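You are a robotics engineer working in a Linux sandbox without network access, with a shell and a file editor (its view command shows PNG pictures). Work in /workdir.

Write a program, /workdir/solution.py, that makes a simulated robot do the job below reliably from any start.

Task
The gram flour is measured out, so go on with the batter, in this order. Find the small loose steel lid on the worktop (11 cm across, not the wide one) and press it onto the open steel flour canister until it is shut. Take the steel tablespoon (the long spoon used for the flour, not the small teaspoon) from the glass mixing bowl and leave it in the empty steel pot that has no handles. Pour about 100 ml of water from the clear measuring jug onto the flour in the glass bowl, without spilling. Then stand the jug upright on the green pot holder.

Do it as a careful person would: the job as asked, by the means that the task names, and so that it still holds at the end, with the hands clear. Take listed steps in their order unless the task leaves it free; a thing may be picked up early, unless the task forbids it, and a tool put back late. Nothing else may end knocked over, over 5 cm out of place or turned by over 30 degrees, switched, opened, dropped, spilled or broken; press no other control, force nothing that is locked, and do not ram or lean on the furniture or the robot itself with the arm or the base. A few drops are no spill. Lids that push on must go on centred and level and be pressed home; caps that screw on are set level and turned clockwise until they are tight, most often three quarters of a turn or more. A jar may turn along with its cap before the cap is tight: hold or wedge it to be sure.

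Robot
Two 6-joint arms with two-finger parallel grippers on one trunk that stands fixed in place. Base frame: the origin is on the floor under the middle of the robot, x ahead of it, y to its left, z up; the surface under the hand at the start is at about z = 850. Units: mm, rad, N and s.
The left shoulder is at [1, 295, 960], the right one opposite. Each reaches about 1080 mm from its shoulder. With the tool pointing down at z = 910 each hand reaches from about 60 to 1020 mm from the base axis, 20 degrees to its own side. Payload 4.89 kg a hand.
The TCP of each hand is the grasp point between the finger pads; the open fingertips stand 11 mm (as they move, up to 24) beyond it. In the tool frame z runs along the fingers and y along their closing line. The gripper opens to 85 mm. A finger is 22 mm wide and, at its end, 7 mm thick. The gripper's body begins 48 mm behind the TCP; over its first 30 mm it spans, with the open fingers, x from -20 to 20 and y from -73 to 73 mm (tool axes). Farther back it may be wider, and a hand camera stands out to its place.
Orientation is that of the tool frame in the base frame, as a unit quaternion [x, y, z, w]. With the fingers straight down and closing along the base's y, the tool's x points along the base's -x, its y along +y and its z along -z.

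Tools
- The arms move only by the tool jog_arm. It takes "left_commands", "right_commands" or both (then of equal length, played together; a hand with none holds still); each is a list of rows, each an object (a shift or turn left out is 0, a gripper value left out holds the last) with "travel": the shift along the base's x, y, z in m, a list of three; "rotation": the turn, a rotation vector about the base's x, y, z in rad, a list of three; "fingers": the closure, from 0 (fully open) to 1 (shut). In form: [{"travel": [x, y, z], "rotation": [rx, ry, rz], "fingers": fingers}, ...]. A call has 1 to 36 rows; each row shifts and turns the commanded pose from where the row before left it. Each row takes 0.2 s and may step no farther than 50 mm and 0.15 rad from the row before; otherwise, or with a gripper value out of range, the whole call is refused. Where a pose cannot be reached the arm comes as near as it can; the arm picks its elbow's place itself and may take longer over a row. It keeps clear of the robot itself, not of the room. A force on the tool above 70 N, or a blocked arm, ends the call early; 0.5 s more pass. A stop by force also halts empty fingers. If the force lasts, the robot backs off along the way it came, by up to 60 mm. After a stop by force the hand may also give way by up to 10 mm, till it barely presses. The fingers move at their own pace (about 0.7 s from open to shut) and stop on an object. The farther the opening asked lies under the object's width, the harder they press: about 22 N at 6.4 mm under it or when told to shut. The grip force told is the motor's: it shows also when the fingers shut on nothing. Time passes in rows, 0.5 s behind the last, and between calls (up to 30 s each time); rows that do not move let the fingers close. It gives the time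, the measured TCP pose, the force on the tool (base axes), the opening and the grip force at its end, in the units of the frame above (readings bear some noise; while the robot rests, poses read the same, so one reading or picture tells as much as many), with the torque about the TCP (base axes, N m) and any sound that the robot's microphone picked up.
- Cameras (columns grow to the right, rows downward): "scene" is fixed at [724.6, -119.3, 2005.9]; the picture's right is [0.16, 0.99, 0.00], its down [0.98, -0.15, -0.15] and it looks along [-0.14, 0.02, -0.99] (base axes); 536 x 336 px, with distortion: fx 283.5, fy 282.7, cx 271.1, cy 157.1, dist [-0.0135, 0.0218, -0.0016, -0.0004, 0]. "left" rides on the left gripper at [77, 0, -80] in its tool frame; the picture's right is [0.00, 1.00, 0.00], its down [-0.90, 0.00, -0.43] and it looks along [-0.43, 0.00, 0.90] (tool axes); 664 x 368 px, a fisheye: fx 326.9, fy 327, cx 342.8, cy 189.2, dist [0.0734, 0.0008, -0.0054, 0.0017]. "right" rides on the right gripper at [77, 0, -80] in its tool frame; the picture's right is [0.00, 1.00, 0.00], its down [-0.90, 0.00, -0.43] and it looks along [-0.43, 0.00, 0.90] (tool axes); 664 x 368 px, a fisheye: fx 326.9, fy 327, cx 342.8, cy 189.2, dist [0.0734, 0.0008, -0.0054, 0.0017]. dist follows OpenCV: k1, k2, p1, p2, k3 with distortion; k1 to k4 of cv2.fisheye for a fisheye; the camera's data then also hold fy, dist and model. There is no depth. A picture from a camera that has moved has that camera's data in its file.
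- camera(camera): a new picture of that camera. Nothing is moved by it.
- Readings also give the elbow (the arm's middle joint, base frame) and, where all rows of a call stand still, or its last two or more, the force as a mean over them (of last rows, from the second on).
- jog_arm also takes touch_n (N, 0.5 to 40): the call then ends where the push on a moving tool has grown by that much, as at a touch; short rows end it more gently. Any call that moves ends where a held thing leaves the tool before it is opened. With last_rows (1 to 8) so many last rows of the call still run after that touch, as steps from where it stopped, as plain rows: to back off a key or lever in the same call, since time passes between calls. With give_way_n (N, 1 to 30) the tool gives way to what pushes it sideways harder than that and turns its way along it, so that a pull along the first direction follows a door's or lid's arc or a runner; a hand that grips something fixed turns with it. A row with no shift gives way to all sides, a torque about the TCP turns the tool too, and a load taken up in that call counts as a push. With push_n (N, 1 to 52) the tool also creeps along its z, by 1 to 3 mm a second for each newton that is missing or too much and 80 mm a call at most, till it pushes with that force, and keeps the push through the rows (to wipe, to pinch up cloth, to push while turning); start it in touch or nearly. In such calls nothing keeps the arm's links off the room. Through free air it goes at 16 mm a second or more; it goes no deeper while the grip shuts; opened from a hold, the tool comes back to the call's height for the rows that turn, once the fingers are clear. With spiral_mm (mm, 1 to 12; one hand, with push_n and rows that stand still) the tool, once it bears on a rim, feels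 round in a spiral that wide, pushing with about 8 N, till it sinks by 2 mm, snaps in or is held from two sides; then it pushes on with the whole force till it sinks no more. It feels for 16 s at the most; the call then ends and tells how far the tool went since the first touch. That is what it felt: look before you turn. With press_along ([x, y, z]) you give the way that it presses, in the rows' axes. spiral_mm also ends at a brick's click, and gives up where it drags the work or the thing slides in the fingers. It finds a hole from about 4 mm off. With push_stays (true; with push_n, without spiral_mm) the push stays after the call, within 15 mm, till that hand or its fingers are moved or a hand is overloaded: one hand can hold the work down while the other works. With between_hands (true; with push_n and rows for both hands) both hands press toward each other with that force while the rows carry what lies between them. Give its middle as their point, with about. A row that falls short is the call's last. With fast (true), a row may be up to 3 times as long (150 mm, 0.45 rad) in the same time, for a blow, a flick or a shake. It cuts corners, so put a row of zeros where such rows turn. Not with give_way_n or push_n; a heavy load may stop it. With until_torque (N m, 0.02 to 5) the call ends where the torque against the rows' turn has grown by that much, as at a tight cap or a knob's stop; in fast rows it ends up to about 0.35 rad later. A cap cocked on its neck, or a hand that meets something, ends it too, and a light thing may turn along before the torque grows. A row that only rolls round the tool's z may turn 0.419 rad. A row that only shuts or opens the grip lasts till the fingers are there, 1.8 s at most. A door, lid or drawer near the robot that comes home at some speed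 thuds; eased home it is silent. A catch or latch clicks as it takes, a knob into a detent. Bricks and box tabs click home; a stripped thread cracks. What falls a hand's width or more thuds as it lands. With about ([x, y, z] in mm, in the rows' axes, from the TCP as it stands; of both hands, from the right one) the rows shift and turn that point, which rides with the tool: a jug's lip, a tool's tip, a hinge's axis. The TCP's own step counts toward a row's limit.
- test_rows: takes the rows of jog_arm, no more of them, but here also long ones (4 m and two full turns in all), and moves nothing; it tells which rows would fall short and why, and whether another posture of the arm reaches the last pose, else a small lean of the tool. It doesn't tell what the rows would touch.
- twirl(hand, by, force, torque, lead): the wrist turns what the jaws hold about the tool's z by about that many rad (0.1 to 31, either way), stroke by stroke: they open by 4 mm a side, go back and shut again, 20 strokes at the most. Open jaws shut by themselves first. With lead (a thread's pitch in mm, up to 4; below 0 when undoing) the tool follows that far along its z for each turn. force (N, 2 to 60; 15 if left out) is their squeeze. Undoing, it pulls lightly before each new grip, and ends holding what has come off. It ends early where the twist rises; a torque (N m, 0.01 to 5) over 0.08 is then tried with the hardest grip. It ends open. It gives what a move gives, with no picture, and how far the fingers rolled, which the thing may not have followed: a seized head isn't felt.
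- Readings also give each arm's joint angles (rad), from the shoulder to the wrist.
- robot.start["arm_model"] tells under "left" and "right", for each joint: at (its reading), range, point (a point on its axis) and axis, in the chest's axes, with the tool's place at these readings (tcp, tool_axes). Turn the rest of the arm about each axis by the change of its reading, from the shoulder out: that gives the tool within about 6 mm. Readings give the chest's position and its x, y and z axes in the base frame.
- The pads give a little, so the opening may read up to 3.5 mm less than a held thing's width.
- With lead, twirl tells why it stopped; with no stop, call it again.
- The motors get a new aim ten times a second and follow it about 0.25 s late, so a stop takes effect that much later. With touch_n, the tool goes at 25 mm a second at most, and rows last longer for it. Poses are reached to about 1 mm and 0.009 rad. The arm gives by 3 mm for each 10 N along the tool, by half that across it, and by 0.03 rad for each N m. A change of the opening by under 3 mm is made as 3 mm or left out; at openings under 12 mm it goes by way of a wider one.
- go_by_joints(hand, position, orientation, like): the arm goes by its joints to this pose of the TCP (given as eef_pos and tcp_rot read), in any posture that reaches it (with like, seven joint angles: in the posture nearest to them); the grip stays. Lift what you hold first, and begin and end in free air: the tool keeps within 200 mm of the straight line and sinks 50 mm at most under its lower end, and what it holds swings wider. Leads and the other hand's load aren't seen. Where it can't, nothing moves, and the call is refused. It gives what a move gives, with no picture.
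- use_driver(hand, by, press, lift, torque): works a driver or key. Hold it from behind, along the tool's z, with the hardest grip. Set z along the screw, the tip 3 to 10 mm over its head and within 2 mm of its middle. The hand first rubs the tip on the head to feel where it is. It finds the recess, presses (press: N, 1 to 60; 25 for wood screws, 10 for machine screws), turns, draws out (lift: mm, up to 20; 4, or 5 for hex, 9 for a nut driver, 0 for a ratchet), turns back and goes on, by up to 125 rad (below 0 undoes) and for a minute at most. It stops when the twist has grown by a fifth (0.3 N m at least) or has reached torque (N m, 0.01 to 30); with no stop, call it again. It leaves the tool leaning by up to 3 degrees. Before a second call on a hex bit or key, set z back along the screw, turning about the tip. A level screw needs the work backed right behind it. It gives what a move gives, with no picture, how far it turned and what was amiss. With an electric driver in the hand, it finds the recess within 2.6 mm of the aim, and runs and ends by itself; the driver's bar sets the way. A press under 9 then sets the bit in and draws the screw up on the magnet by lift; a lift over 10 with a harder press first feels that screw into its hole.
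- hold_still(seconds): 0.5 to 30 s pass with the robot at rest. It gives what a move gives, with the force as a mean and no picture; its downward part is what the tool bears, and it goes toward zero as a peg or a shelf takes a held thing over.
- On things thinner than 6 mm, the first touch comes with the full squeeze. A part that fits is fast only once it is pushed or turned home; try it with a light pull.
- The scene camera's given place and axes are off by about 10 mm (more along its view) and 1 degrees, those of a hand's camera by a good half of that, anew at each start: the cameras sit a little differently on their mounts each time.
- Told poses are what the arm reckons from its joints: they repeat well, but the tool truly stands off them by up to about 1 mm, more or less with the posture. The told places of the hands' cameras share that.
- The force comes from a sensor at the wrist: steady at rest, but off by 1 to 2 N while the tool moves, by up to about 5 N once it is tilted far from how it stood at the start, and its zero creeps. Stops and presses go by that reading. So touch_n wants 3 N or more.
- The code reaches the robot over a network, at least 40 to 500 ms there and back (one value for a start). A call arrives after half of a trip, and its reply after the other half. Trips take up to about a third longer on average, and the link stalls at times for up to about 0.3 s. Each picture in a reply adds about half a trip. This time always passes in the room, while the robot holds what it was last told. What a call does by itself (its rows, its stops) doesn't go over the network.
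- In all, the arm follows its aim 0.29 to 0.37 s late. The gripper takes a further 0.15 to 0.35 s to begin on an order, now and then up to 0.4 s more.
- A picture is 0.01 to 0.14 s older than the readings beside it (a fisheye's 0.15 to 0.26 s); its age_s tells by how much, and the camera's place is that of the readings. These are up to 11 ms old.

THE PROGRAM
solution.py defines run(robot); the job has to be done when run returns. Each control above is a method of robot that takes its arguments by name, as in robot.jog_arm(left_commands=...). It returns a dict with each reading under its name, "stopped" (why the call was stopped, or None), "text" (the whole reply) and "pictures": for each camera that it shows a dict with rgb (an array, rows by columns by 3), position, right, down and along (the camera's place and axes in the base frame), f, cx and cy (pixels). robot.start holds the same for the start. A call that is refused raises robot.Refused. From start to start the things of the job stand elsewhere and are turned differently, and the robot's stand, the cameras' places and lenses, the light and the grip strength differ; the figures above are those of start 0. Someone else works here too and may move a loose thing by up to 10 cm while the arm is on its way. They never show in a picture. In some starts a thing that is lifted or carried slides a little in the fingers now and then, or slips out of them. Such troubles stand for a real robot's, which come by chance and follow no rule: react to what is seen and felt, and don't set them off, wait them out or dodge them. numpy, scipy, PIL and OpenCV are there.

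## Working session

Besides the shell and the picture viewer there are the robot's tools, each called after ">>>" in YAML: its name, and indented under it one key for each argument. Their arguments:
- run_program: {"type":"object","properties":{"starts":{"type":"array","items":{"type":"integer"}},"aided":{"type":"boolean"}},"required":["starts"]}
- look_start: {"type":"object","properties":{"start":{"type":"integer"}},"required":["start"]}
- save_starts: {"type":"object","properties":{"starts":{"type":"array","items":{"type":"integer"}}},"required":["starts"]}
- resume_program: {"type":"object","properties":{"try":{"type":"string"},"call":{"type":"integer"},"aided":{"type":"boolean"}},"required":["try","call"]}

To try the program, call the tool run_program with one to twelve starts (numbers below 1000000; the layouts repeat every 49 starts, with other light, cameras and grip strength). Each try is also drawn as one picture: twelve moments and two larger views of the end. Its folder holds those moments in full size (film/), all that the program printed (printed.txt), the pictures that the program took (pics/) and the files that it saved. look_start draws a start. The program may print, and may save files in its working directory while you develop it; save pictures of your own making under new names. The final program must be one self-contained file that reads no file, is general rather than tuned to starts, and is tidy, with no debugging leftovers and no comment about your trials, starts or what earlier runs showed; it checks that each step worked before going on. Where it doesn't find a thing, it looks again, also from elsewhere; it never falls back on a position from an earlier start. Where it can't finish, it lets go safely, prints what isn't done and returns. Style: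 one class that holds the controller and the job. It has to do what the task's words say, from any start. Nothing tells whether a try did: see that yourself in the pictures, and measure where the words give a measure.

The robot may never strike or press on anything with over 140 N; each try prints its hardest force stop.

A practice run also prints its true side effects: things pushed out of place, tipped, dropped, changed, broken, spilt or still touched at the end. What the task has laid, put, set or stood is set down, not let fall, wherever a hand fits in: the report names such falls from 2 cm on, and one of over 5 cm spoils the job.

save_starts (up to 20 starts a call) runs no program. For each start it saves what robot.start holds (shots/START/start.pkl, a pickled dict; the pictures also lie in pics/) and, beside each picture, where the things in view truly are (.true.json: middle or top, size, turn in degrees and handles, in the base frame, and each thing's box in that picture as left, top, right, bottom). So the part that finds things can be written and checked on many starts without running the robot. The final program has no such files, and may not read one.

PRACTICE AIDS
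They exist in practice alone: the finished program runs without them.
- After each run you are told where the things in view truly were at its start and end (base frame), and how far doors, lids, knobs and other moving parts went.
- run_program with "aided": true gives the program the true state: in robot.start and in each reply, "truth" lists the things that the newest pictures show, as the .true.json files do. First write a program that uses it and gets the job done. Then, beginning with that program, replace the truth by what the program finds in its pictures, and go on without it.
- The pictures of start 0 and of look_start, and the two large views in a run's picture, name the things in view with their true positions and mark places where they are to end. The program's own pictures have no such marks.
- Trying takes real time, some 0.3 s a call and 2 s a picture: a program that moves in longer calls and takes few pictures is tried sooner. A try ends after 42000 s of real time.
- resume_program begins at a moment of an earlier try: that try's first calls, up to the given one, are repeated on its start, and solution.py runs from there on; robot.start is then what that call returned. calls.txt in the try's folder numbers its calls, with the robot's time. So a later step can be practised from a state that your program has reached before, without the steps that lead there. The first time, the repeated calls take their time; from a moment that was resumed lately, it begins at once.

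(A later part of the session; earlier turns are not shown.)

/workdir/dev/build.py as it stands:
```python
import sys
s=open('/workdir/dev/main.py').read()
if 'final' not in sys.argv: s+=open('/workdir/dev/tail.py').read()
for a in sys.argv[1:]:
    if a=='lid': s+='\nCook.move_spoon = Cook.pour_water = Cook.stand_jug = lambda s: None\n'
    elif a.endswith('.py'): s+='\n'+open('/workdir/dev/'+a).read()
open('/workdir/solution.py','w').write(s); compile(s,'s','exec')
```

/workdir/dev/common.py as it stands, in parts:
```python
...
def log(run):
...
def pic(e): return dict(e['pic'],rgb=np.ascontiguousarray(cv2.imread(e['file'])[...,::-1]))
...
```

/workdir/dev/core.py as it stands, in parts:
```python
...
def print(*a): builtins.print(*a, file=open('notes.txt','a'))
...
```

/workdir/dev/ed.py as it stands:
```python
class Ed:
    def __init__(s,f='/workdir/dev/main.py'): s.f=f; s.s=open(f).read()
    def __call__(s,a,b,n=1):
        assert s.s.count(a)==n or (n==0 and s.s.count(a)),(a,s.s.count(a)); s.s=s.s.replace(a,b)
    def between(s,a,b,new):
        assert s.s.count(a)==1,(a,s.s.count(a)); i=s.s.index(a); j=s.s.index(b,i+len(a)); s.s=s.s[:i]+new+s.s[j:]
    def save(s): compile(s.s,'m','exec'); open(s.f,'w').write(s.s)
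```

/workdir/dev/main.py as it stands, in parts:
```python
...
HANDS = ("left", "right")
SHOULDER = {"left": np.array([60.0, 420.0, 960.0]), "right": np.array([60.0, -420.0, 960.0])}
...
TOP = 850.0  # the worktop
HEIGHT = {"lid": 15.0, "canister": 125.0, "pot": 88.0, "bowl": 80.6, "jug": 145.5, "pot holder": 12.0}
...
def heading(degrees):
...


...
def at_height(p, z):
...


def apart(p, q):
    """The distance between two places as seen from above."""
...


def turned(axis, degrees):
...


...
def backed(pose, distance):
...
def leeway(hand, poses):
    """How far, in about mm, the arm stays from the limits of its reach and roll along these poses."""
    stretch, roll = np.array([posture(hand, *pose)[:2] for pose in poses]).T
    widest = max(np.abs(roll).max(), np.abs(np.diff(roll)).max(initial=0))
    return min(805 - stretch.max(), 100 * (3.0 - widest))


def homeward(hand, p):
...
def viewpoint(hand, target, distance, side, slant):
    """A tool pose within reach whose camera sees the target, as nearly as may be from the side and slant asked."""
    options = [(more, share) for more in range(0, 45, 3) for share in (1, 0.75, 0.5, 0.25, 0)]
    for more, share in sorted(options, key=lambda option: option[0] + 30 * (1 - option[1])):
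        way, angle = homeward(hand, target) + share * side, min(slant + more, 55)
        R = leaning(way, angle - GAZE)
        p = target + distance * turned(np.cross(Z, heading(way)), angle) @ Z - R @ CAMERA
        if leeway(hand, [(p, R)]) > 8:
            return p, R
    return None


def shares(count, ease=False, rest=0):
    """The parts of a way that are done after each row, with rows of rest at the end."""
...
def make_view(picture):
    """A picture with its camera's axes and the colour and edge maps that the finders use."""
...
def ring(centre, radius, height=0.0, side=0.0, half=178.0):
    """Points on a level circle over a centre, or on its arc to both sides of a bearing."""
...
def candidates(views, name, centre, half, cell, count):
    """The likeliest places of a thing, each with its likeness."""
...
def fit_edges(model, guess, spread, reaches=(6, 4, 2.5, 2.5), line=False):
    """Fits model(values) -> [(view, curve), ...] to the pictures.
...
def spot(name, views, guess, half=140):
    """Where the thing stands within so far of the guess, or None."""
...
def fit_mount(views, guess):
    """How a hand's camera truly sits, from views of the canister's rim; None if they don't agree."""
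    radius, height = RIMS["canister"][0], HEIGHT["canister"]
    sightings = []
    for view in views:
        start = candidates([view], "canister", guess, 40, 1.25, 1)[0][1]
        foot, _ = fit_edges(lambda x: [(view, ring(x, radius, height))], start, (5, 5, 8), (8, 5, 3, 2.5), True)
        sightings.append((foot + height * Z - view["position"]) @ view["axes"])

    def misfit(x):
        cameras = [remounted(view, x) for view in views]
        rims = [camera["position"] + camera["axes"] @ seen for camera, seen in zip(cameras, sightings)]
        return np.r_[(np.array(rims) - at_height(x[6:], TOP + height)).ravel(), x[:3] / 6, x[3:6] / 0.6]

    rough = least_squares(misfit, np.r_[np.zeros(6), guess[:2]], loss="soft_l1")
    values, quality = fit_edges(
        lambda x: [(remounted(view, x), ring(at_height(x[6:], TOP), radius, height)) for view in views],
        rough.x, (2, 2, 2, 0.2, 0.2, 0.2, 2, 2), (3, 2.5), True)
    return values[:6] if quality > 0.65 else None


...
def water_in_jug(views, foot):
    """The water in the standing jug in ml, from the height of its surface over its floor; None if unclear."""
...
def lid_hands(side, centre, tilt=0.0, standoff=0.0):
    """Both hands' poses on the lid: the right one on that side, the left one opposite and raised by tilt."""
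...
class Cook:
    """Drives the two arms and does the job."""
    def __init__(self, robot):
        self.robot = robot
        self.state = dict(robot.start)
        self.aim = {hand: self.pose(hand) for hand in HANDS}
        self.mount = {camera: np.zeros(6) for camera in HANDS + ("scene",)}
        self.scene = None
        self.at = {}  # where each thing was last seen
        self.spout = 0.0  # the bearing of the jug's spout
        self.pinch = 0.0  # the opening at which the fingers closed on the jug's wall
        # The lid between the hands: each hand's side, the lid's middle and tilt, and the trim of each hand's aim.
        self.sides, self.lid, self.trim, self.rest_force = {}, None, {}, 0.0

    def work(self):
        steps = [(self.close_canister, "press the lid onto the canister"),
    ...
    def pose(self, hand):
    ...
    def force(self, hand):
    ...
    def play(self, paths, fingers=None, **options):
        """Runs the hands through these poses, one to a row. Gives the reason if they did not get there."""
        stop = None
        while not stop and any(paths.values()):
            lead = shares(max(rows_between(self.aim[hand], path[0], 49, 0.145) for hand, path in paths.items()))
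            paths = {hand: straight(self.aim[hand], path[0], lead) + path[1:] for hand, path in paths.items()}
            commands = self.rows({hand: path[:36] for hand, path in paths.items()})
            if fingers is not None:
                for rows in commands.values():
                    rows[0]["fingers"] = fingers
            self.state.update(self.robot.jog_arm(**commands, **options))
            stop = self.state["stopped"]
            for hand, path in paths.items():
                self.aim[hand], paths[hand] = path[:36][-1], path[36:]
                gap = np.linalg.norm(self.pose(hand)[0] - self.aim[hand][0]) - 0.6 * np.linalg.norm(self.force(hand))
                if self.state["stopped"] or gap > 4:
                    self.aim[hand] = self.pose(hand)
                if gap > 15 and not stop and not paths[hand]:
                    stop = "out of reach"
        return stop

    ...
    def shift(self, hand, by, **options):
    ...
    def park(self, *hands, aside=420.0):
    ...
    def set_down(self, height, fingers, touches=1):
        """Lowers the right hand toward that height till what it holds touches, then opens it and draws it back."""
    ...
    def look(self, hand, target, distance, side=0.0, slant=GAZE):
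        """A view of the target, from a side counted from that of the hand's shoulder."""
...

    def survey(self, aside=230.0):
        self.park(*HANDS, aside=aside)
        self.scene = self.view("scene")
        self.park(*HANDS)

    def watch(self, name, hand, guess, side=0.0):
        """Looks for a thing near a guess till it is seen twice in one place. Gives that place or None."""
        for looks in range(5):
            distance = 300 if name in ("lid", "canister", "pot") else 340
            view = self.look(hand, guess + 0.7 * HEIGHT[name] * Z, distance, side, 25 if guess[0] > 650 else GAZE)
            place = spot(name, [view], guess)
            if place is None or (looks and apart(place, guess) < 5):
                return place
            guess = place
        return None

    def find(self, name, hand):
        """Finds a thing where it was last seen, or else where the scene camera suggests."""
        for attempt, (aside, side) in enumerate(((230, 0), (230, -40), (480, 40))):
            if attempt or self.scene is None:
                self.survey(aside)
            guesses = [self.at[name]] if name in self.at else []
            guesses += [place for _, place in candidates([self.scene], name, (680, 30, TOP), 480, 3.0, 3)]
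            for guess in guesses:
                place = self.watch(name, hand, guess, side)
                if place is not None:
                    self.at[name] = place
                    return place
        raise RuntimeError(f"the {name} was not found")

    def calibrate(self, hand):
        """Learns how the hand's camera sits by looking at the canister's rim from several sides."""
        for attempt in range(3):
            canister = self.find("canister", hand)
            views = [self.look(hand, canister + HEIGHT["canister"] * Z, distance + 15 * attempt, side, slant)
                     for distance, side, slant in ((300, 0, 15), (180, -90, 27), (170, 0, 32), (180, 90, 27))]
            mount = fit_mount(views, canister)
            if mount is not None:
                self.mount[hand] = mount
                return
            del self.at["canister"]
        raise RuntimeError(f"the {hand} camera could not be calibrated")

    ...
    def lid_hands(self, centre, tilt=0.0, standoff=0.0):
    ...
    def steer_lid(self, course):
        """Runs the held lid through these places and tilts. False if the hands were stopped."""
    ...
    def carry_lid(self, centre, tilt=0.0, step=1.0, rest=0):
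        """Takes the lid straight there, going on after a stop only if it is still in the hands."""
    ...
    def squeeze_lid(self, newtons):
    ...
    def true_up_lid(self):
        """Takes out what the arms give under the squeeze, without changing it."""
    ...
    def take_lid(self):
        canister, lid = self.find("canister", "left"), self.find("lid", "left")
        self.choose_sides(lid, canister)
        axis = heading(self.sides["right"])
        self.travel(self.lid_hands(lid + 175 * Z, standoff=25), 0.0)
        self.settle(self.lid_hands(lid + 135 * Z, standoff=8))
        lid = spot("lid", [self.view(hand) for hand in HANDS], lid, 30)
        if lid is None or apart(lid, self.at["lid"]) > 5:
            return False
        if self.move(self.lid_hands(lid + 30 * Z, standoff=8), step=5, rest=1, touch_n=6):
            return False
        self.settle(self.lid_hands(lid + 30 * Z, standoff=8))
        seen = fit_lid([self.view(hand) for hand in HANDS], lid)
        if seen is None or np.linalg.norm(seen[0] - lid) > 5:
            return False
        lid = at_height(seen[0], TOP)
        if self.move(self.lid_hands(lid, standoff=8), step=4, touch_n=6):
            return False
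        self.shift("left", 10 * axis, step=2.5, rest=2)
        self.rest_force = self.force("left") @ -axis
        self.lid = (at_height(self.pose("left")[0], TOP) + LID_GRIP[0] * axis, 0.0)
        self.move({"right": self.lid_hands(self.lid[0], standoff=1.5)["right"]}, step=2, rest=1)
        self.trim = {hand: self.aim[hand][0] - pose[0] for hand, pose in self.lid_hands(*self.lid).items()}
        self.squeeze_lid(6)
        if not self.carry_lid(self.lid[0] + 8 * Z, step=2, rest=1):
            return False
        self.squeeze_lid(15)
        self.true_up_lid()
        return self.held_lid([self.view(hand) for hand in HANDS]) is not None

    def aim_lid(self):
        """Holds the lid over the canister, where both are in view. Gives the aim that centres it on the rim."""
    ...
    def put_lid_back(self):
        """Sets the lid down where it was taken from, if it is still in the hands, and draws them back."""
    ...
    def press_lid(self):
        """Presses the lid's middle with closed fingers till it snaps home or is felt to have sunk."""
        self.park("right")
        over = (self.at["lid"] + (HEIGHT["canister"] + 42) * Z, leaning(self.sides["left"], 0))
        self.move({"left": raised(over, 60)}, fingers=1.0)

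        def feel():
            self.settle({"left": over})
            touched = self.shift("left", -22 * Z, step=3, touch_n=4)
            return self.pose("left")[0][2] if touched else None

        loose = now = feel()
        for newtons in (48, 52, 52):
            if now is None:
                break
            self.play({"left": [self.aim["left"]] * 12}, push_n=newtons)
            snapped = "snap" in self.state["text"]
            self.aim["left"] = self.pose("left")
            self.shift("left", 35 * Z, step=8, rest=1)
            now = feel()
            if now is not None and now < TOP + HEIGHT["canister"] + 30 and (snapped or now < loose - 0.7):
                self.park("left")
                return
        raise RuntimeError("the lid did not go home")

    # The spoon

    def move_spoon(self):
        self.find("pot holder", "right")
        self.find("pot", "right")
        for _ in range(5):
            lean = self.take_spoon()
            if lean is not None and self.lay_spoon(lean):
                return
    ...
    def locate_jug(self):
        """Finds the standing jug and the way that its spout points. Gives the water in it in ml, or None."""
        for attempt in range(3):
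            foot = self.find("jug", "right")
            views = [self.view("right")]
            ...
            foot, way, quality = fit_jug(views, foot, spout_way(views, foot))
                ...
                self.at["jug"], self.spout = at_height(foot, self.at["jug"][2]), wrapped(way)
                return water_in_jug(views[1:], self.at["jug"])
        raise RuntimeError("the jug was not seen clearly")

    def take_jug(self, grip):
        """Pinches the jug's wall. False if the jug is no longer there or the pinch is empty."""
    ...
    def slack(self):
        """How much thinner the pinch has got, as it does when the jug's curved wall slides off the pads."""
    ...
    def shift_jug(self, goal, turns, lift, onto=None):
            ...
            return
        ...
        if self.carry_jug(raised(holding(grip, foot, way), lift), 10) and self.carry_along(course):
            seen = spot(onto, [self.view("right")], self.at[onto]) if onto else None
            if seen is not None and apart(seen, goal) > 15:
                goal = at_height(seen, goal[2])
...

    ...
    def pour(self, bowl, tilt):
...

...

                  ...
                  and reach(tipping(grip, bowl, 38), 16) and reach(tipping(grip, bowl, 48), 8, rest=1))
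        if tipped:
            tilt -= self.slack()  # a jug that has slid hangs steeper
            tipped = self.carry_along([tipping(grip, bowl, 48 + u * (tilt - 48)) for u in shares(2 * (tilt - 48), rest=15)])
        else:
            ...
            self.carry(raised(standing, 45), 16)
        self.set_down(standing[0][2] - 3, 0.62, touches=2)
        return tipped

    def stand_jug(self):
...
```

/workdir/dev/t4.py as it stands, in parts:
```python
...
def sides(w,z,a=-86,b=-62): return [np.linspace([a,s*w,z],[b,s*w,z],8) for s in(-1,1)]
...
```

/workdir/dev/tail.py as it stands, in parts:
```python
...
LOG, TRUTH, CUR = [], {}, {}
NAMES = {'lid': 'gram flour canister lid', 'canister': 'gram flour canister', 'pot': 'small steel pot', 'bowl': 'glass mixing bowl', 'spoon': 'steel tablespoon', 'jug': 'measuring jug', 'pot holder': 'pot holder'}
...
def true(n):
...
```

```bash
cd /workdir/dev; cat > e34.py <<'E'
from ed import Ed
rep=Ed()
# inner reach limit, viewpoints
rep('''    return min(805 - stretch.max(), 100 * (3.0 - widest))''',
'''    nearest = min(apart(backed(pose, 241.8)[0], SHOULDER[hand]) for pose in poses)
    return min(805 - stretch.max(), nearest - 200, 100 * (3.0 - widest))''')
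rep('''    options = [(more, share) for more in range(0, 45, 3) for share in (1, 0.75, 0.5, 0.25, 0)]
    for more, share in sorted(options, key=lambda option: option[0] + 30 * (1 - option[1])):
        way, angle = homeward(hand, target) + share * side, min(slant + more, 55)
''','''    options = [(more, share) for more in range(-42, 45, 3) for share in (1, 0.75, 0.5, 0.25, 0)]
    for more, share in sorted(options, key=lambda option: max(option[0], -3 * option[0]) + 30 * (1 - option[1])):
        way, angle = homeward(hand, target) + share * side, np.clip(slant + more, 0, 55)
''')
# calibration
rep('''    sightings = []
    for view in views:
        start = candidates([view], "canister", guess, 40, 1.25, 1)[0][1]
        foot, _ = fit_edges(lambda x: [(view, ring(x, radius, height))], start, (5, 5, 8), (8, 5, 3, 2.5), True)
        sightings.append((foot + height * Z - view["position"]) @ view["axes"])
''','''    sightings = []
    for view in views:
        starts = [candidates([view], "canister", guess + up * Z, 45, 1.25, 1)[0][1] for up in range(-30, 31, 10)]
        foot, _ = max((fit_edges(lambda x: [(view, ring(x, radius, height))], start, (5, 5, 8), (8, 5, 3, 2.5), True)
                       for start in starts), key=lambda fit: fit[1])
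        sightings.append((foot + height * Z - view["position"]) @ view["axes"])
''')
rep("x[:3] / 6, x[3:6] / 0.6]","x[:3] / (6, 6, 10), x[3:6] / 0.6]")
rep('''        lid = spot("lid", [self.view(hand) for hand in HANDS], lid, 30)''','''        lid = spot("lid", [self.view("left")], lid, 30)''')
# survey, find
rep.between('''    def survey(self, aside=230.0):''','''    def watch(''','''    def survey(self, aside):
        self.park(*HANDS, aside=aside)
        self.scene = self.view("scene")

''')
rep.between('''    def find(self, name, hand):''','''    def calibrate(''','''    def find(self, name, hand, decoys=()):
        """Finds a thing where it was last seen, or else where the scene camera suggests."""
        taken = [self.at[other] for other in ("canister", "pot", "bowl") if other != name and other in self.at]

        def free(place):
            return place is not None and all(apart(place, other) > 45 for other in taken + list(decoys))

        for attempt, (aside, side) in enumerate(((420, 0), (420, -40), (520, 40))):
            if attempt or self.scene is None:
                self.survey(aside)
            guesses = [self.at[name]] if name in self.at else []
            guesses += [place for _, place in candidates([self.scene], name, (680, 30, TOP), 480, 3.0, 4 + attempt)]
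            for guess in filter(free, guesses):
                place = self.watch(name, hand, guess, side)
                if free(place):
                    self.at[name] = place
                    return place
        raise RuntimeError(f"the {name} was not found")

''')
rep('''        for attempt in range(3):
            foot = self.find("jug", "right")
''','''        decoys = []
        for attempt in range(4):
            foot = self.find("jug", "right", decoys)
''')
rep('''                return water_in_jug(views[1:], self.at["jug"])
''','''                return water_in_jug(views[1:], self.at["jug"])
            if quality < 0.45:
                decoys.append(foot)
''')
# snap
rep('''        self.sides, self.lid, self.trim, self.rest_force = {}, None, {}, 0.0
''','''        self.sides, self.lid, self.trim, self.rest_force = {}, None, {}, 0.0
        self.snapped = False  # whether the lid was heard going home
''')
rep('''            stop = self.state["stopped"]
''','''            stop = self.state["stopped"]
            self.snapped |= "heard: snap" in self.state["text"]
''')
rep.between('''        loose = now = feel()''','''    # The spoon''','''        now = feel()
        for newtons in (48, 52, 52):
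            if now is None:
                break
            before = now
            self.play({"left": [self.aim["left"]] * 12}, push_n=newtons)
            self.aim["left"] = self.pose("left")
            self.shift("left", 35 * Z, step=8, rest=1)
            now = feel()
            if now is not None and (self.snapped or now < before - 0.7):
                break
        if now is None or now > TOP + HEIGHT["canister"] + 30:
            raise RuntimeError("the lid did not go home")
        self.park("left")

''')
# holder seen by the free hand
rep('''            seen = spot(onto, [self.view("right")], self.at[onto]) if onto else None
''','''            seen = self.glance(onto) if onto else None
''')
rep('''    def find(self, name, hand, decoys=()):''','''    def glance(self, name):
        """Looks for a thing from afar with the left hand, while the right one is busy over it."""
        place = spot(name, [self.look("left", self.at[name], 560, -20, 42)], self.at[name])
        self.park("left")
        return place

    def find(self, name, hand, decoys=()):''')
# slid pour
rep('''        if tipped:
            tilt -= self.slack()  # a jug that has slid hangs steeper
''','''        slid = self.slack() > 0.25
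        if tipped:
            tilt -= 1.6 if slid else 0  # a jug that has slid may hang steeper by that much
''')
rep('''        self.set_down(standing[0][2] - 3, 0.62, touches=2)
        return tipped
''','''        self.set_down(standing[0][2] - 3, 0.62, touches=2)
        return tipped and not slid
''')
rep.save()
E
python3 e34.py; cat > k12.py <<'E'
from common import *
import main as M, time
for r in ('034_start156','034_start58','034_start146','033_start61'):
    L=log(r)
    idx=[i for i,e in enumerate(L) if e['tag']=='calibrate/look']
    for k in range(0,min(len(idx),12),4):
        V=[M.make_view(pic(L[i])) for i in idx[k:k+4]]; t=time.process_time()
        print(r,L[idx[k]]['cam'],M.fit_mount(V,L[idx[k]]['at']['canister']),round(time.process_time()-t,1), L[min(idx[k]+6,len(L)-1)]['mount'])
E
python3 k12.py
```

```text
034_start156 right [ 0.03  3.59 -0.87 -0.27  0.45  0.07] 1.5 [0. 0. 0. 0. 0. 0.]
034_start156 left [  4.87   3.23 -17.93  -0.37   0.86   0.08] 1.5 [0. 0. 0. 0. 0. 0.]
034_start156 left [  4.73   2.88 -17.87  -0.42   0.9    0.03] 1.4 [0. 0. 0. 0. 0. 0.]
034_start58 right [-3.76 -1.94 -6.85 -0.3   0.31  0.13] 1.5 [0. 0. 0. 0. 0. 0.]
034_start58 left [-2.24 -0.05 11.79 -0.08 -0.66 -0.11] 1.5 [-2.25 -0.06 11.79 -0.08 -0.66 -0.11]
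034_start146 right [ 4.75 -6.05  9.87  0.15 -0.07 -0.06] 1.5 [0. 0. 0. 0. 0. 0.]
034_start146 left [-3.72 -3.51  6.41 -0.04  0.16  0.02] 1.5 [-3.71 -3.53  6.41 -0.05  0.15  0.02]
033_start61 right [ 4.86  5.73 -1.12 -0.45  0.44  0.05] 1.5 [0. 0. 0. 0. 0. 0.]
033_start61 left [ 4.14 -6.57  3.78 -0.42  0.5   0.04] 1.6 [ 4.14 -6.56  3.77 -0.42  0.5   0.05]
```

```bash
cd /workdir/dev; cat > x5.py <<'E'
def close_canister(self):
    self.calibrate("right"); self.park("right"); self.calibrate("left")
    k = 0
    def out(*a): builtins.print(*a, file=open('trials.txt', 'a'))
    def load(): return sum(self.force(h)[2] for h in HANDS)
    def can(): return TRUTH[NAMES['canister']]
    for j in range(4):
        if k >= 10: break
        if not self.take_lid(): out('TAKE FAILED'); self.put_lid_back(); self.park('right'); continue
        axis = heading(self.sides["right"]); across = np.cross(Z, axis)
        self.carry_lid(at_height(self.lid[0], TOP + 145), step=15)
        while k < 10:
            rim = self.aim_lid()
            if rim is None: out('AIM NONE', true('canister'), true('lid')); break
            drag = (1.1, 0.5)[k % 2]
            k += 1
            c0 = np.array(can()['centre'], float); l0 = np.array(TRUTH[NAMES['lid']]['centre'], float) - 9 * Z
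            err = l0 - self.lid[0] + rim - at_height(c0, 975)
            def hooked(drawn, tilt=8, depth=None, aside=0):
                depth = 5 - 1.5 * tilt / 8 if depth is None else depth
                return rim - drawn * axis + aside * across + (52 * np.sin(np.radians(tilt)) - depth) * Z, tilt
            self.carry_lid(*hooked(-7, 0, -20), step=12); self.carry_lid(*hooked(-7, depth=-6), step=2.5, rest=3); self.true_up_lid()
            free = load()
            self.carry_lid(*hooked(-7), step=1.5); self.carry_lid(*hooked(2), rest=2)
            s = ['%.1f' % (load() - free)]
            drawn, tilt, aside, backs = 2, 8, 0, 0
            while tilt > 0 and backs < 4:
                down = 2 if tilt > 6 else 1
                drawn, tilt = drawn + drag * down, tilt - down
                self.carry_lid(*hooked(drawn, tilt, aside=aside), step=0.4 * down, rest=1)
                s.append('%d:%.1f' % (tilt, load() - free))
                if load() > free + 3:
                    backs += 1; tilt = min(tilt + 2.0, 8); aside = (0, 1.5, -1.5, 0, 0)[backs]; drawn += 1.5
                    s.append('c%d l%d BACK' % (can()['tilt'], TRUTH[NAMES['lid']]['tilt']))
                    self.carry_lid(*hooked(drawn, tilt, aside=aside), step=0.5, rest=1)
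                    s.append('(%.1f c%d)' % (load() - free, can()['tilt']))
            ok = backs < 4
            out('V%d' % ((k - 1) % 2), 'OK  ' if ok else 'FAIL', 'err %4.1f %4.1f %4.1f' % (err @ axis, err @ across, err[2]), ' '.join(s), 'l%d' % TRUTH[NAMES['lid']]['tilt'], 'y%d' % can()['yaw'])
            if ok: self.carry_lid(*hooked(drawn - 4, 0, aside=aside), rest=1)
            self.at["canister"] = at_height(self.lid[0], TOP)
            self.carry_lid(self.lid[0] + 12 * Z, self.lid[1], step=1.5, rest=3)
            if can()['centre'][2] > 915:
                out('LIFTED', true('canister'), load() - free); self.carry_lid(self.lid[0] - 8 * Z, -3, step=1.5); self.carry_lid(self.lid[0] + 25 * Z, -3, step=1.5); out('  then', true('canister'))
            self.squeeze_lid(15)
            if k == 5: break
        self.put_lid_back(); self.park('right')
Cook.close_canister = close_canister
E
python3 build.py lid x5.py
```

```text
(no output)
```

>>> run_program:
  starts: [58,156,48,205,119,128,139,100]
  aided: true

```text
start 58: the program ran to its end; ended at 480 s after 251 calls; force stops 0; side effects: none; picture: runs/035_start58/film.png
truly, at the start (base frame, mm): gram flour canister middle [543.0, 161.0, 912.0], turned 148.0 degrees; steel tablespoon middle [968.0, -117.0, 905.0], turned -152.0 degrees; small steel pot middle [498.0, -53.0, 894.0], turned -37.0 degrees; measuring jug middle [855.0, -286.0, 922.0], turned 178.0 degrees; glass mixing bowl middle [1002.0, -81.0, 890.0], turned -90.0 degrees; pot holder middle [505.0, -359.0, 856.0], turned -177.0 degrees; gram flour canister lid middle [540.0, 310.0, 859.0], turned -90.0 degrees; spice box lid middle [745.0, 360.0, 857.0], turned -90.0 degrees; teaspoon middle [550.0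, 500.0, 857.0], turned -90.0 degrees; chopped onion bowl middle [800.0, 150.0, 868.0], turned -90.0 degrees; ladle middle [700.0, -50.0, 894.0], turned -86.0 degrees; chopped green chilli bowl middle [795.0, 55.0, 868.0], turned -90.0 degrees; kitchen scale tare button middle [682.0, 550.0, 869.0], slid to -0.0 (shut 0.0, open 2.0)
truly, at the end (base frame, mm): gram flour canister middle [553.0, 163.0, 918.0], turned 147.0 degrees; steel tablespoon middle [968.0, -117.0, 905.0], turned -152.0 degrees; small steel pot middle [498.0, -53.0, 894.0], turned -37.0 degrees; measuring jug middle [855.0, -286.0, 922.0], turned 178.0 degrees; glass mixing bowl middle [1002.0, -81.0, 890.0], turned -90.0 degrees; pot holder middle [505.0, -359.0, 856.0], turned -177.0 degrees
truly, parts that move: kitchen scale tare button slides from 0 (shut) to 2 (open) mm: -0 at the start, -0 to -0 on the way, -0 at the end; top brown cabinet drawer slides from 0 (shut) to 575 (open) mm: 0 at the start, 0 to 0 on the way, 0 at the end

start 156: the program ran to its end; ended at 491 s after 280 calls; force stops 0; side effects: none; picture: runs/035_start156/film.png
truly, at the start (base frame, mm): gram flour canister middle [543.0, 161.0, 912.0], turned 148.0 degrees; steel tablespoon middle [968.0, -117.0, 905.0], turned -152.0 degrees; small steel pot middle [498.0, -53.0, 894.0], turned -37.0 degrees; measuring jug middle [855.0, -285.0, 922.0], turned 178.0 degrees; glass mixing bowl middle [1002.0, -81.0, 890.0], turned -90.0 degrees; pot holder middle [505.0, -359.0, 856.0], turned -177.0 degrees; ladle middle [700.0, -50.0, 894.0], turned -86.0 degrees
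truly, at the end (base frame, mm): gram flour canister middle [586.0, 165.0, 912.0], turned 140.0 degrees; steel tablespoon middle [968.0, -117.0, 905.0], turned -152.0 degrees; small steel pot middle [498.0, -53.0, 894.0], turned -37.0 degrees; measuring jug middle [855.0, -285.0, 922.0], turned 178.0 degrees; glass mixing bowl middle [1002.0, -81.0, 890.0], turned -90.0 degrees; pot holder middle [505.0, -359.0, 856.0], turned -177.0 degrees
truly, parts that move: kitchen scale tare button slides from 0 (shut) to 2 (open) mm: -0 at the start, -0 to -0 on the way, -0 at the end

start 48: the program ran to its end; ended at 566 s after 300 calls; force stops 0; side effects: besan tin was pushed out of place; picture: runs/035_start48/film.png
truly, at the start (base frame, mm): gram flour canister middle [436.0, 104.0, 912.0], turned -144.0 degrees; steel tablespoon middle [868.0, -167.0, 905.0], turned -152.0 degrees; small steel pot middle [392.0, -103.0, 894.0], turned 124.0 degrees; measuring jug middle [744.0, -372.0, 922.0], turned -2.0 degrees; glass mixing bowl middle [902.0, -131.0, 890.0], turned -90.0 degrees; pot holder middle [408.0, -401.0, 856.0], turned -83.0 degrees; steel kadai pan middle [745.0, -640.0, 1036.0], turned -65.0 degrees; ladle middle [600.0, -100.0, 894.0], turned -86.0 degrees; skimmer middle [931.0, -520.0, 1237.0], turned -175.0 degrees; gram flour canister lid middle [440.0, 260.0, 859.0], turned -90.0 degrees; big burner pan support middle [745.0, -640.0, 964.0], turned -90.0 degrees; big burner knob middle [556.0, -640.0, 906.0], turned to 0.0 degrees (shut 0.0, open 170.0); turner middle [930.0, -620.0, 1246.0], turned 180.0 degrees; chopped coriander bowl middle [705.0, -90.0, 868.0], turned -90.0 degrees; chopped onion bowl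 middle [700.0, 100.0, 868.0], turned -90.0 degrees
truly, at the end (base frame, mm): gram flour canister middle [389.0, 123.0, 912.0], turned -141.0 degrees; steel tablespoon middle [868.0, -167.0, 905.0], turned -152.0 degrees; small steel pot middle [392.0, -103.0, 894.0], turned 124.0 degrees; measuring jug middle [744.0, -372.0, 922.0], turned -2.0 degrees; glass mixing bowl middle [902.0, -131.0, 890.0], turned -90.0 degrees; pot holder middle [408.0, -401.0, 856.0], turned -83.0 degrees
truly, parts that move: big burner knob turns from 0 (shut) to 170 (open) degrees: 0 at the start, 0 to 0 on the way, 0 at the end; kitchen scale tare button slides from 0 (shut) to 2 (open) mm: -0 at the start, -0 to -0 on the way, -0 at the end; top brown cabinet drawer slides from 0 (shut) to 575 (open) mm: 0 at the start, 0 to 0 on the way, 0 at the end; second brown cabinet drawer slides from 0 (shut) to 575 (open) mm: 0 at the start, 0 to 0 on the way, 0 at the end

start 205: the program ran to its end; ended at 523 s after 286 calls; force stops 0; side effects: none; picture: runs/035_start205/film.png
truly, at the start (base frame, mm): gram flour canister middle [543.0, 161.0, 912.0], turned 148.0 degrees; steel tablespoon middle [968.0, -117.0, 905.0], turned -152.0 degrees; small steel pot middle [498.0, -53.0, 894.0], turned -37.0 degrees; measuring jug middle [855.0, -286.0, 922.0], turned 178.0 degrees; glass mixing bowl middle [1002.0, -81.0, 890.0], turned -90.0 degrees; pot holder middle [505.0, -359.0, 856.0], turned -177.0 degrees; gram flour canister lid middle [540.0, 310.0, 859.0], turned -90.0 degrees; chopped onion bowl middle [800.0, 150.0, 868.0], turned -90.0 degrees; chopped green chilli bowl middle [795.0, 55.0, 868.0], turned -90.0 degrees; spice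 box lid middle [745.0, 360.0, 857.0], turned -90.0 degrees; teaspoon middle [550.0, 500.0, 857.0], turned -90.0 degrees
truly, at the end (base frame, mm): gram flour canister middle [580.0, 174.0, 912.0], turned 162.0 degrees; steel tablespoon middle [968.0, -117.0, 905.0], turned -152.0 degrees; small steel pot middle [498.0, -53.0, 894.0], turned -37.0 degrees; measuring jug middle [855.0, -286.0, 922.0], turned 178.0 degrees; glass mixing bowl middle [1002.0, -81.0, 890.0], turned -90.0 degrees; pot holder middle [505.0, -359.0, 856.0], turned -177.0 degrees
truly, parts that move: kitchen scale tare button slides from 0 (shut) to 2 (open) mm: -0 at the start, -0 to -0 on the way, -0 at the end

start 119: the program ran to its end; ended at 528 s after 285 calls; force stops 0; side effects: besan tin was pushed out of place; picture: runs/035_start119/film.png
truly, at the start (base frame, mm): gram flour canister middle [433.0, 92.0, 912.0], turned -149.0 degrees; steel tablespoon middle [868.0, -167.0, 905.0], turned -152.0 degrees; small steel pot middle [365.0, -103.0, 894.0], turned -123.0 degrees; measuring jug middle [689.0, -343.0, 922.0], turned -172.0 degrees; glass mixing bowl middle [902.0, -131.0, 890.0], turned -90.0 degrees; pot holder middle [368.0, -389.0, 856.0], turned -179.0 degrees; ladle middle [600.0, -100.0, 894.0], turned -86.0 degrees; gram flour canister lid middle [440.0, 260.0, 859.0], turned -90.0 degrees; chopped coriander bowl middle [705.0, -90.0, 868.0], turned -90.0 degrees; chopped onion bowl middle [700.0, 100.0, 868.0], turned -90.0 degrees; spice box lid middle [645.0, 310.0, 857.0], turned -90.0 degrees; chopped green chilli bowl middle [695.0, 5.0, 868.0], turned -90.0 degrees; teaspoon middle [450.0, 450.0, 857.0], turned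 -90.0 degrees; steel kadai pan middle [745.0, -640.0, 1036.0], turned -65.0 degrees
truly, at the end (base frame, mm): gram flour canister middle [384.0, 112.0, 912.0], turned -154.0 degrees; steel tablespoon middle [868.0, -167.0, 905.0], turned -152.0 degrees; small steel pot middle [365.0, -103.0, 894.0], turned -123.0 degrees; measuring jug middle [689.0, -343.0, 922.0], turned -172.0 degrees; glass mixing bowl middle [902.0, -131.0, 890.0], turned -90.0 degrees; pot holder middle [368.0, -389.0, 856.0], turned -179.0 degrees
truly, parts that move: kitchen scale tare button slides from 0 (shut) to 2 (open) mm: -0 at the start, -0 to -0 on the way, -0 at the end; top brown cabinet drawer slides from 0 (shut) to 575 (open) mm: 0 at the start, 0 to 0 on the way, 0 at the end; second brown cabinet drawer slides from 0 (shut) to 575 (open) mm: 0 at the start, 0 to 0 on the way, 0 at the end

start 128: the program ran to its end; ended at 501 s after 282 calls; force stops 0; side effects: none; picture: runs/035_start128/film.png
truly, at the start (base frame, mm): gram flour canister middle [419.0, 219.0, 912.0], turned -167.0 degrees; steel tablespoon middle [918.0, -67.0, 905.0], turned -152.0 degrees; small steel pot middle [416.0, -17.0, 894.0], turned -84.0 degrees; measuring jug middle [690.0, -253.0, 922.0], turned -174.0 degrees; glass mixing bowl middle [952.0, -31.0, 890.0], turned -90.0 degrees; pot holder middle [464.0, -242.0, 856.0], turned 19.0 degrees; gram flour canister lid middle [490.0, 360.0, 859.0], turned -90.0 degrees; spice box lid middle [695.0, 410.0, 857.0], turned -90.0 degrees; chopped onion bowl middle [750.0, 200.0, 868.0], turned -90.0 degrees; teaspoon middle [500.0, 550.0, 857.0], turned -90.0 degrees; chopped green chilli bowl middle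 [745.0, 105.0, 868.0], turned -90.0 degrees; kitchen scale tare button middle [632.0, 601.0, 869.0], slid to -0.0 (shut 0.0, open 2.0); ladle middle [650.0, 0.0, 894.0], turned -86.0 degrees; cumin seed cup middle [853.0, 424.0, 868.0], turned -90.0 degrees; coriander powder cup middle [872.0, 363.0, 868.0], turned -90.0 degrees
truly, at the end (base frame, mm): gram flour canister middle [386.0, 256.0, 912.0], turned -157.0 degrees; steel tablespoon middle [918.0, -67.0, 905.0], turned -152.0 degrees; small steel pot middle [416.0, -17.0, 894.0], turned -84.0 degrees; measuring jug middle [690.0, -253.0, 922.0], turned -174.0 degrees; glass mixing bowl middle [952.0, -31.0, 890.0], turned -90.0 degrees; pot holder middle [464.0, -242.0, 856.0], turned 19.0 degrees
truly, parts that move: kitchen scale tare button slides from 0 (shut) to 2 (open) mm: -0 at the start, -0 to -0 on the way, -0 at the end; top brown cabinet drawer slides from 0 (shut) to 575 (open) mm: 0 at the start, 0 to 0 on the way, 0 at the end; second brown cabinet drawer slides from 0 (shut) to 575 (open) mm: 0 at the start, 0 to 0 on the way, 0 at the end

start 139: the program ran to its end; ended at 567 s after 288 calls; force stops 0; side effects: none; picture: runs/035_start139/film.png
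truly, at the start (base frame, mm): gram flour canister middle [418.0, 153.0, 912.0], turned 8.0 degrees; steel tablespoon middle [918.0, -67.0, 905.0], turned -152.0 degrees; small steel pot middle [419.0, -40.0, 894.0], turned -162.0 degrees; measuring jug middle [752.0, -263.0, 922.0], turned -9.0 degrees; glass mixing bowl middle [952.0, -31.0, 890.0], turned -90.0 degrees; pot holder middle [453.0, -308.0, 856.0], turned -168.0 degrees; ladle middle [650.0, 0.0, 894.0], turned -86.0 degrees; gram flour canister lid middle [490.0, 360.0, 859.0], turned -90.0 degrees; big burner knob middle [606.0, -540.0, 906.0], turned to 0.0 degrees (shut 0.0, open 170.0); chopped onion bowl middle [750.0, 200.0, 868.0], turned -90.0 degrees
truly, at the end (base frame, mm): gram flour canister middle [393.0, 193.0, 912.0], turned 21.0 degrees; steel tablespoon middle [918.0, -67.0, 905.0], turned -152.0 degrees; small steel pot middle [419.0, -40.0, 894.0], turned -162.0 degrees; measuring jug middle [752.0, -263.0, 922.0], turned -9.0 degrees; glass mixing bowl middle [952.0, -31.0, 890.0], turned -90.0 degrees; pot holder middle [453.0, -308.0, 856.0], turned -168.0 degrees
truly, parts that move: big burner knob turns from 0 (shut) to 170 (open) degrees: 0 at the start, 0 to 0 on the way, 0 at the end; kitchen scale tare button slides from 0 (shut) to 2 (open) mm: -0 at the start, -0 to -0 on the way, -0 at the end; top brown cabinet drawer slides from 0 (shut) to 575 (open) mm: 0 at the start, 0 to 0 on the way, 0 at the end

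start 100: the program ran to its end; ended at 515 s after 278 calls; force stops 0; side effects: none; picture: runs/035_start100/film.png
truly, at the start (base frame, mm): gram flour canister middle [502.0, 66.0, 912.0], turned -92.0 degrees; steel tablespoon middle [918.0, -167.0, 905.0], turned -152.0 degrees; small steel pot middle [442.0, -174.0, 894.0], turned 176.0 degrees; measuring jug middle [765.0, -315.0, 922.0], turned -125.0 degrees; glass mixing bowl middle [952.0, -131.0, 890.0], turned -90.0 degrees; pot holder middle [464.0, -391.0, 856.0], turned -81.0 degrees; ladle middle [650.0, -100.0, 894.0], turned -86.0 degrees; gram flour canister lid middle [490.0, 260.0, 859.0], turned -90.0 degrees; big burner knob middle [606.0, -640.0, 906.0], turned to 0.0 degrees (shut 0.0, open 170.0); steel kadai pan middle [795.0, -640.0, 1036.0], turned -65.0 degrees; big burner pan support middle [795.0, -640.0, 964.0], turned -90.0 degrees; chopped coriander bowl middle [755.0, -90.0, 868.0], turned -90.0 degrees
truly, at the end (base frame, mm): gram flour canister middle [463.0, 97.0, 912.0], turned -89.0 degrees; steel tablespoon middle [918.0, -167.0, 905.0], turned -152.0 degrees; small steel pot middle [442.0, -174.0, 894.0], turned 176.0 degrees; measuring jug middle [765.0, -315.0, 922.0], turned -125.0 degrees; glass mixing bowl middle [952.0, -131.0, 890.0], turned -90.0 degrees; pot holder middle [464.0, -391.0, 856.0], turned -81.0 degrees
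truly, parts that move: big burner knob turns from 0 (shut) to 170 (open) degrees: 0 at the start, 0 to 0 on the way, 0 at the end; kitchen scale tare button slides from 0 (shut) to 2 (open) mm: -0 at the start, -0 to -0 on the way, -0 at the end; top brown cabinet drawer slides from 0 (shut) to 575 (open) mm: 0 at the start, 0 to 0 on the way, 0 at the end; second brown cabinet drawer slides from 0 (shut) to 575 (open) mm: 0 at the start, 0 to 0 on the way, 0 at the end
```

```bash
cd /workdir/runs; for s in 58 156 48 205 119 128 139 100; do echo == $s $(grep -c " OK " 035_start$s/trials.txt); grep -E "BACK|NONE|LIFT|then|FAIL" 035_start$s/trials.txt | cut -c1-330; done; head -4 035_start156/trials.txt; tail -12 035_start58/lid.txt | cut -c1-160
```

```text
== 58 0
V0 FAIL err -0.3 -0.0 -1.6 -0.7 6:-0.7 5:1.7 4:3.1 c0 l4 BACK (-2.9 c1) 5:-0.6 4:4.5 c0 l4 BACK (-1.4 c0) 5:0.0 4:6.6 c1 l4 BACK (-2.6 c0) 5:1.2 4:8.6 c1 l4 BACK (-2.7 c0) l4 y147
LIFTED T[562, 165, 924] y147 t1 -3.3000000000000003
  then T[553, 163, 918] y147 t8
AIM NONE T[553, 163, 918] y147 t8 T[562, 166, 1083] y-89 t4
AIM NONE T[553, 163, 918] y147 t8 T[560, 165, 1084] y-91 t2
AIM NONE T[553, 163, 918] y147 t8 T[560, 163, 1085] y-94 t1
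AIM NONE T[553, 163, 918] y147 t8 T[559, 163, 1085] y-95 t2
== 156 10
== 48 10
TAKE FAILED
== 205 10
V0 OK   err  2.4 -1.6 -0.0 -0.7 6:0.2 5:2.5 4:3.7 c0 l2 BACK (0.1 c0) 5:0.0 4:-0.2 3:0.1 2:0.6 1:1.2 0:0.5 l2 y156
== 119 10
== 128 10
== 139 10
V1 OK   err  1.9 -0.1 -1.6 1.0 6:1.3 5:1.5 4:2.3 3:3.5 c0 l4 BACK (0.0 c0) 4:4.9 c0 l5 BACK (0.0 c0) 5:0.2 4:0.9 3:1.5 2:1.6 1:0.7 0:0.9 l1 y11
== 100 10
V0 OK   err  1.0  0.6 -0.6 0.3 6:-0.5 5:0.4 4:0.3 3:1.1 2:0.9 1:0.7 0:0.5 l2 y145
V1 OK   err  0.8  0.8 -0.4 0.5 6:1.4 5:0.7 4:1.1 3:0.4 2:1.7 1:1.0 0:1.7 l2 y142
V0 OK   err -0.2  1.4 -1.0 0.9 6:0.5 5:0.9 4:1.2 3:0.9 2:1.0 1:1.2 0:1.1 l1 y138
V1 OK   err  0.6  0.0 -0.3 0.7 6:0.8 5:0.3 4:0.3 3:0.8 2:0.9 1:0.7 0:0.9 l2 y138
  433 squeeze_l z850 t0.0 L [-47.3   0.1  15.7] R [48.1 -0.1 14.9] F [-0.8 -1.9 -0.6] [1.8 1.1 0.2] w 85.7 85.7 g 0.3 0.8 
  435 squeeze_l z850 t0.0 L [-46.6  -0.7  15.4] R [48.6 -0.7 14.8] F [-3.3 -0.9  0.7] [4.9 0.8 0. ] w 85.7 85.7 g 0.0 0.9 
  436 carry_lid z850 t0.0 L [-46.6  -0.3  23.3] R [48.1 -0.3 22.8] F [-3.  -1.1 -0.5] [ 4.3  0.6 -0.5] w 85.7 85.7 g 0.1 0.7 
  438 squeeze_l z858 t0.0 L [-46.9  -0.1  16.6] R [47.8 -0.5 14.4] F [-7.5 -2.  -0.5] [ 8.6  1.5 -0.4] w 86.0 86.0 g 0.1 0.7 
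  440 squeeze_l z858 t0.0 L [-46.9  -0.2  17. ] R [47.5 -0.5 14.4] F [-10.4  -2.4  -0.3] [11.6  1.9 -0.7] w 86.0 86.0 g 0.1 1.0 
  441 squeeze_l z858 t0.0 L [-46.6  -0.2  16.6] R [47.7 -0.6 14. ] F [-12.3  -2.5  -0.1] [13.3  2.1 -0.9] w 86.0 86.0 g 0.7 1.1 
  443 true_up_l z858 t0.0 L [-47.8  -0.2  15.3] R [46.5 -0.1 15.2] F [-12.   -1.6  -0.8] [13.9  1.3  0.2] w 86.0 86.0 g 0.3 1.2 
  447 carry_lid z858 t0.0 L [-47.5  -0.6 151.8] R [ 46.5  -0.6 152.6] F [-12.9  -1.6  -0.2] [13.7  1.2 -0.5] w 86.4 86.4 g 0.3 0.8 
  451 carry_lid z995 t0.0 L [-23.5 148.3  95.2] R [ 70.3 148.2  97.2] F [-15.2  -1.4  -0.2] [16.6  0.6 -0.2] w 86.4 86.4 g 1.2 0.7 
  454 carry_lid z1075 t0.0 L [-48.1   0.2  15.1] R [45.7  0.2 17.4] F [-15.3  -1.   -0.7] [16.3  0.5  0. ] w 86.4 86.4 g 1.0 1.6 
  458 carry_lid z1075 t0.0 L [ -73.  -145.9  -61. ] R [  21.  -146.2  -58.7] F [-14.3  -0.9  -1.3] [15.5  1.6  0.9] w 86.4 86.4 g 0.5 0.8 
  463 carry_lid z1000 t0.0 L [ -47.9   -0.3 -133.1] R [  45.9   -0.5 -132.2] F [-11.4  -2.5   0.1] [12.8  2.2 -0.2] w 86.4 86.4 g 0.4 0.8 
```

```bash
cd /workdir/dev; cat > x6.py <<'E'
def close_canister(self):
    self.calibrate("right"); self.park("right"); self.calibrate("left")
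    k = 0; TR = 12
    def out(*a): builtins.print(*a, file=open('trials.txt', 'a'))
    def load(): return sum(self.force(h)[2] for h in HANDS)
    def can(): return TRUTH[NAMES['canister']]
    def lid(): return TRUTH[NAMES['lid']]
    def rel(): return (can()['yaw'] - lid()['yaw']) % 22.5
    def twist(by):
        s0 = self.sides['right']; T0 = dict(self.trim); U = shares(max(2, abs(by) / 1.5), rest=1)
        self.play({h: [(lid_hands(s0 + by * u, *self.lid)[h][0] + turned(Z, by * u) @ T0[h], lid_hands(s0 + by * u, *self.lid)[h][1]) for u in U] for h in HANDS})
        self.sides = {h: s + by for h, s in self.sides.items()}; self.trim = {h: turned(Z, by) @ t for h, t in T0.items()}
    for j in range(6):
        if k >= TR or can()['tilt'] > 2: break
        if not self.take_lid(): out('TAKE FAILED'); self.put_lid_back(); self.park('right'); continue
        side0 = self.sides['right']
        self.carry_lid(at_height(self.lid[0], TOP + 145), step=15)
        while k < TR:
            self.carry_lid(self.at["canister"] + 225 * Z, step=15, rest=1)
            want = (self.sides['right'] + rel() - 11.25 - side0 + 11.25) % 22.5 - 11.25 + side0
            twist(want - self.sides['right'])
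            axis = heading(self.sides["right"]); across = np.cross(Z, axis)
            rim = self.aim_lid()
            if rim is None: out('AIM NONE', true('canister'), true('lid')); break
            d0, d1 = [(2, 2.5), (3, 3.5), (4, 5.5)][k % 3]
            k += 1; r0 = rel()
            c0 = np.array(can()['centre'], float); l0 = np.array(lid()['centre'], float) - 9 * Z
            err = l0 - self.lid[0] + rim - at_height(c0, 975)
            def hooked(drawn, tilt=8, depth=None, aside=0):
                depth = d1 - (d1 - d0) * tilt / 8 if depth is None else depth
                return rim - drawn * axis + aside * across + (52 * np.sin(np.radians(tilt)) - depth) * Z, tilt
            self.carry_lid(*hooked(-7, 0, -20), step=12); self.carry_lid(*hooked(-7, depth=-6), step=2.5, rest=3); self.true_up_lid()
            free = load()
            self.carry_lid(*hooked(-7), step=1.5); self.carry_lid(*hooked(2), rest=2)
            s = ['%.1f' % (load() - free)]
            drawn, tilt, aside, backs, wedged = 2, 8, 0, 0, False
            while tilt > 0 and backs < 3:
                down = 2 if tilt > 6 else 1
                drawn, tilt = drawn + 1.0 * down, tilt - down
                self.carry_lid(*hooked(drawn, tilt, aside=aside), step=0.4 * down, rest=1)
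                if tilt < 5: s.append('%d:%.1f' % (tilt, load() - free))
                if load() > free + 3:
                    backs += 1; tilt = min(tilt + 2.0, 8); aside = (0, 1.5, -1.5, 0, 0)[backs]; drawn += 1.5
                    s.append('c%d l%d BACK' % (can()['tilt'], lid()['tilt']))
                    self.carry_lid(*hooked(drawn, tilt, aside=aside), step=0.5, rest=2)
                    s.append('(%.1f c%d)' % (load() - free, can()['tilt']))
                    if load() < free - 1.8:
                        wedged = True; s.append('WEDGE')
                        self.carry_lid(*hooked(drawn, 1, aside=aside), step=0.7, rest=1); s.append('p%.1f' % (load() - free))
                        self.carry_lid(*hooked(drawn - 8, 1, aside=aside), step=0.7, rest=2); s.append('r%.1f c%d l%d' % (load() - free, can()['tilt'], lid()['tilt']))
                        drawn -= 8
                        break
            ok = backs < 3 and not wedged
            if ok: self.carry_lid(*hooked(drawn - 1, 0, 7, aside=aside), rest=2); s.append('D:%.1f' % (load() - free))
            out('V%d' % ((k - 1) % 3), 'OK  ' if ok else 'FAIL', 'err %4.1f %4.1f %4.1f' % (err @ axis, err @ across, err[2]), 'rel %.0f>%.0f' % (r0, rel()), ' '.join(s), 'l%d' % lid()['tilt'])
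            if ok and load() < free + 3: self.carry_lid(*hooked(drawn - 7, 0, 7, aside=aside), rest=1)
            self.at["canister"] = at_height(self.lid[0], TOP)
            self.carry_lid(self.lid[0] + 12 * Z, self.lid[1], step=1.5, rest=3)
            for n in range(4):
                if can()['centre'][2] < 915: break
                out('LIFTED', true('canister'), '%.1f' % (load() - free))
                c = self.lid[0]; self.steer_lid([(c - (can()['centre'][2] - 915) * Z, t) for t in (2, 4, 0, -4, 0, 4, 0, -4, 0)]); self.carry_lid(c, 0, step=2, rest=3)
            self.squeeze_lid(15)
            if k % 4 == 0: break
        if self.lid is not None: self.carry_lid(at_height(self.lid[0], 1040), step=10); twist(side0 - self.sides['right'])
        self.put_lid_back(); self.park('right')
Cook.close_canister = close_canister
E
python3 build.py lid x6.py
```

```text
(no output)
```

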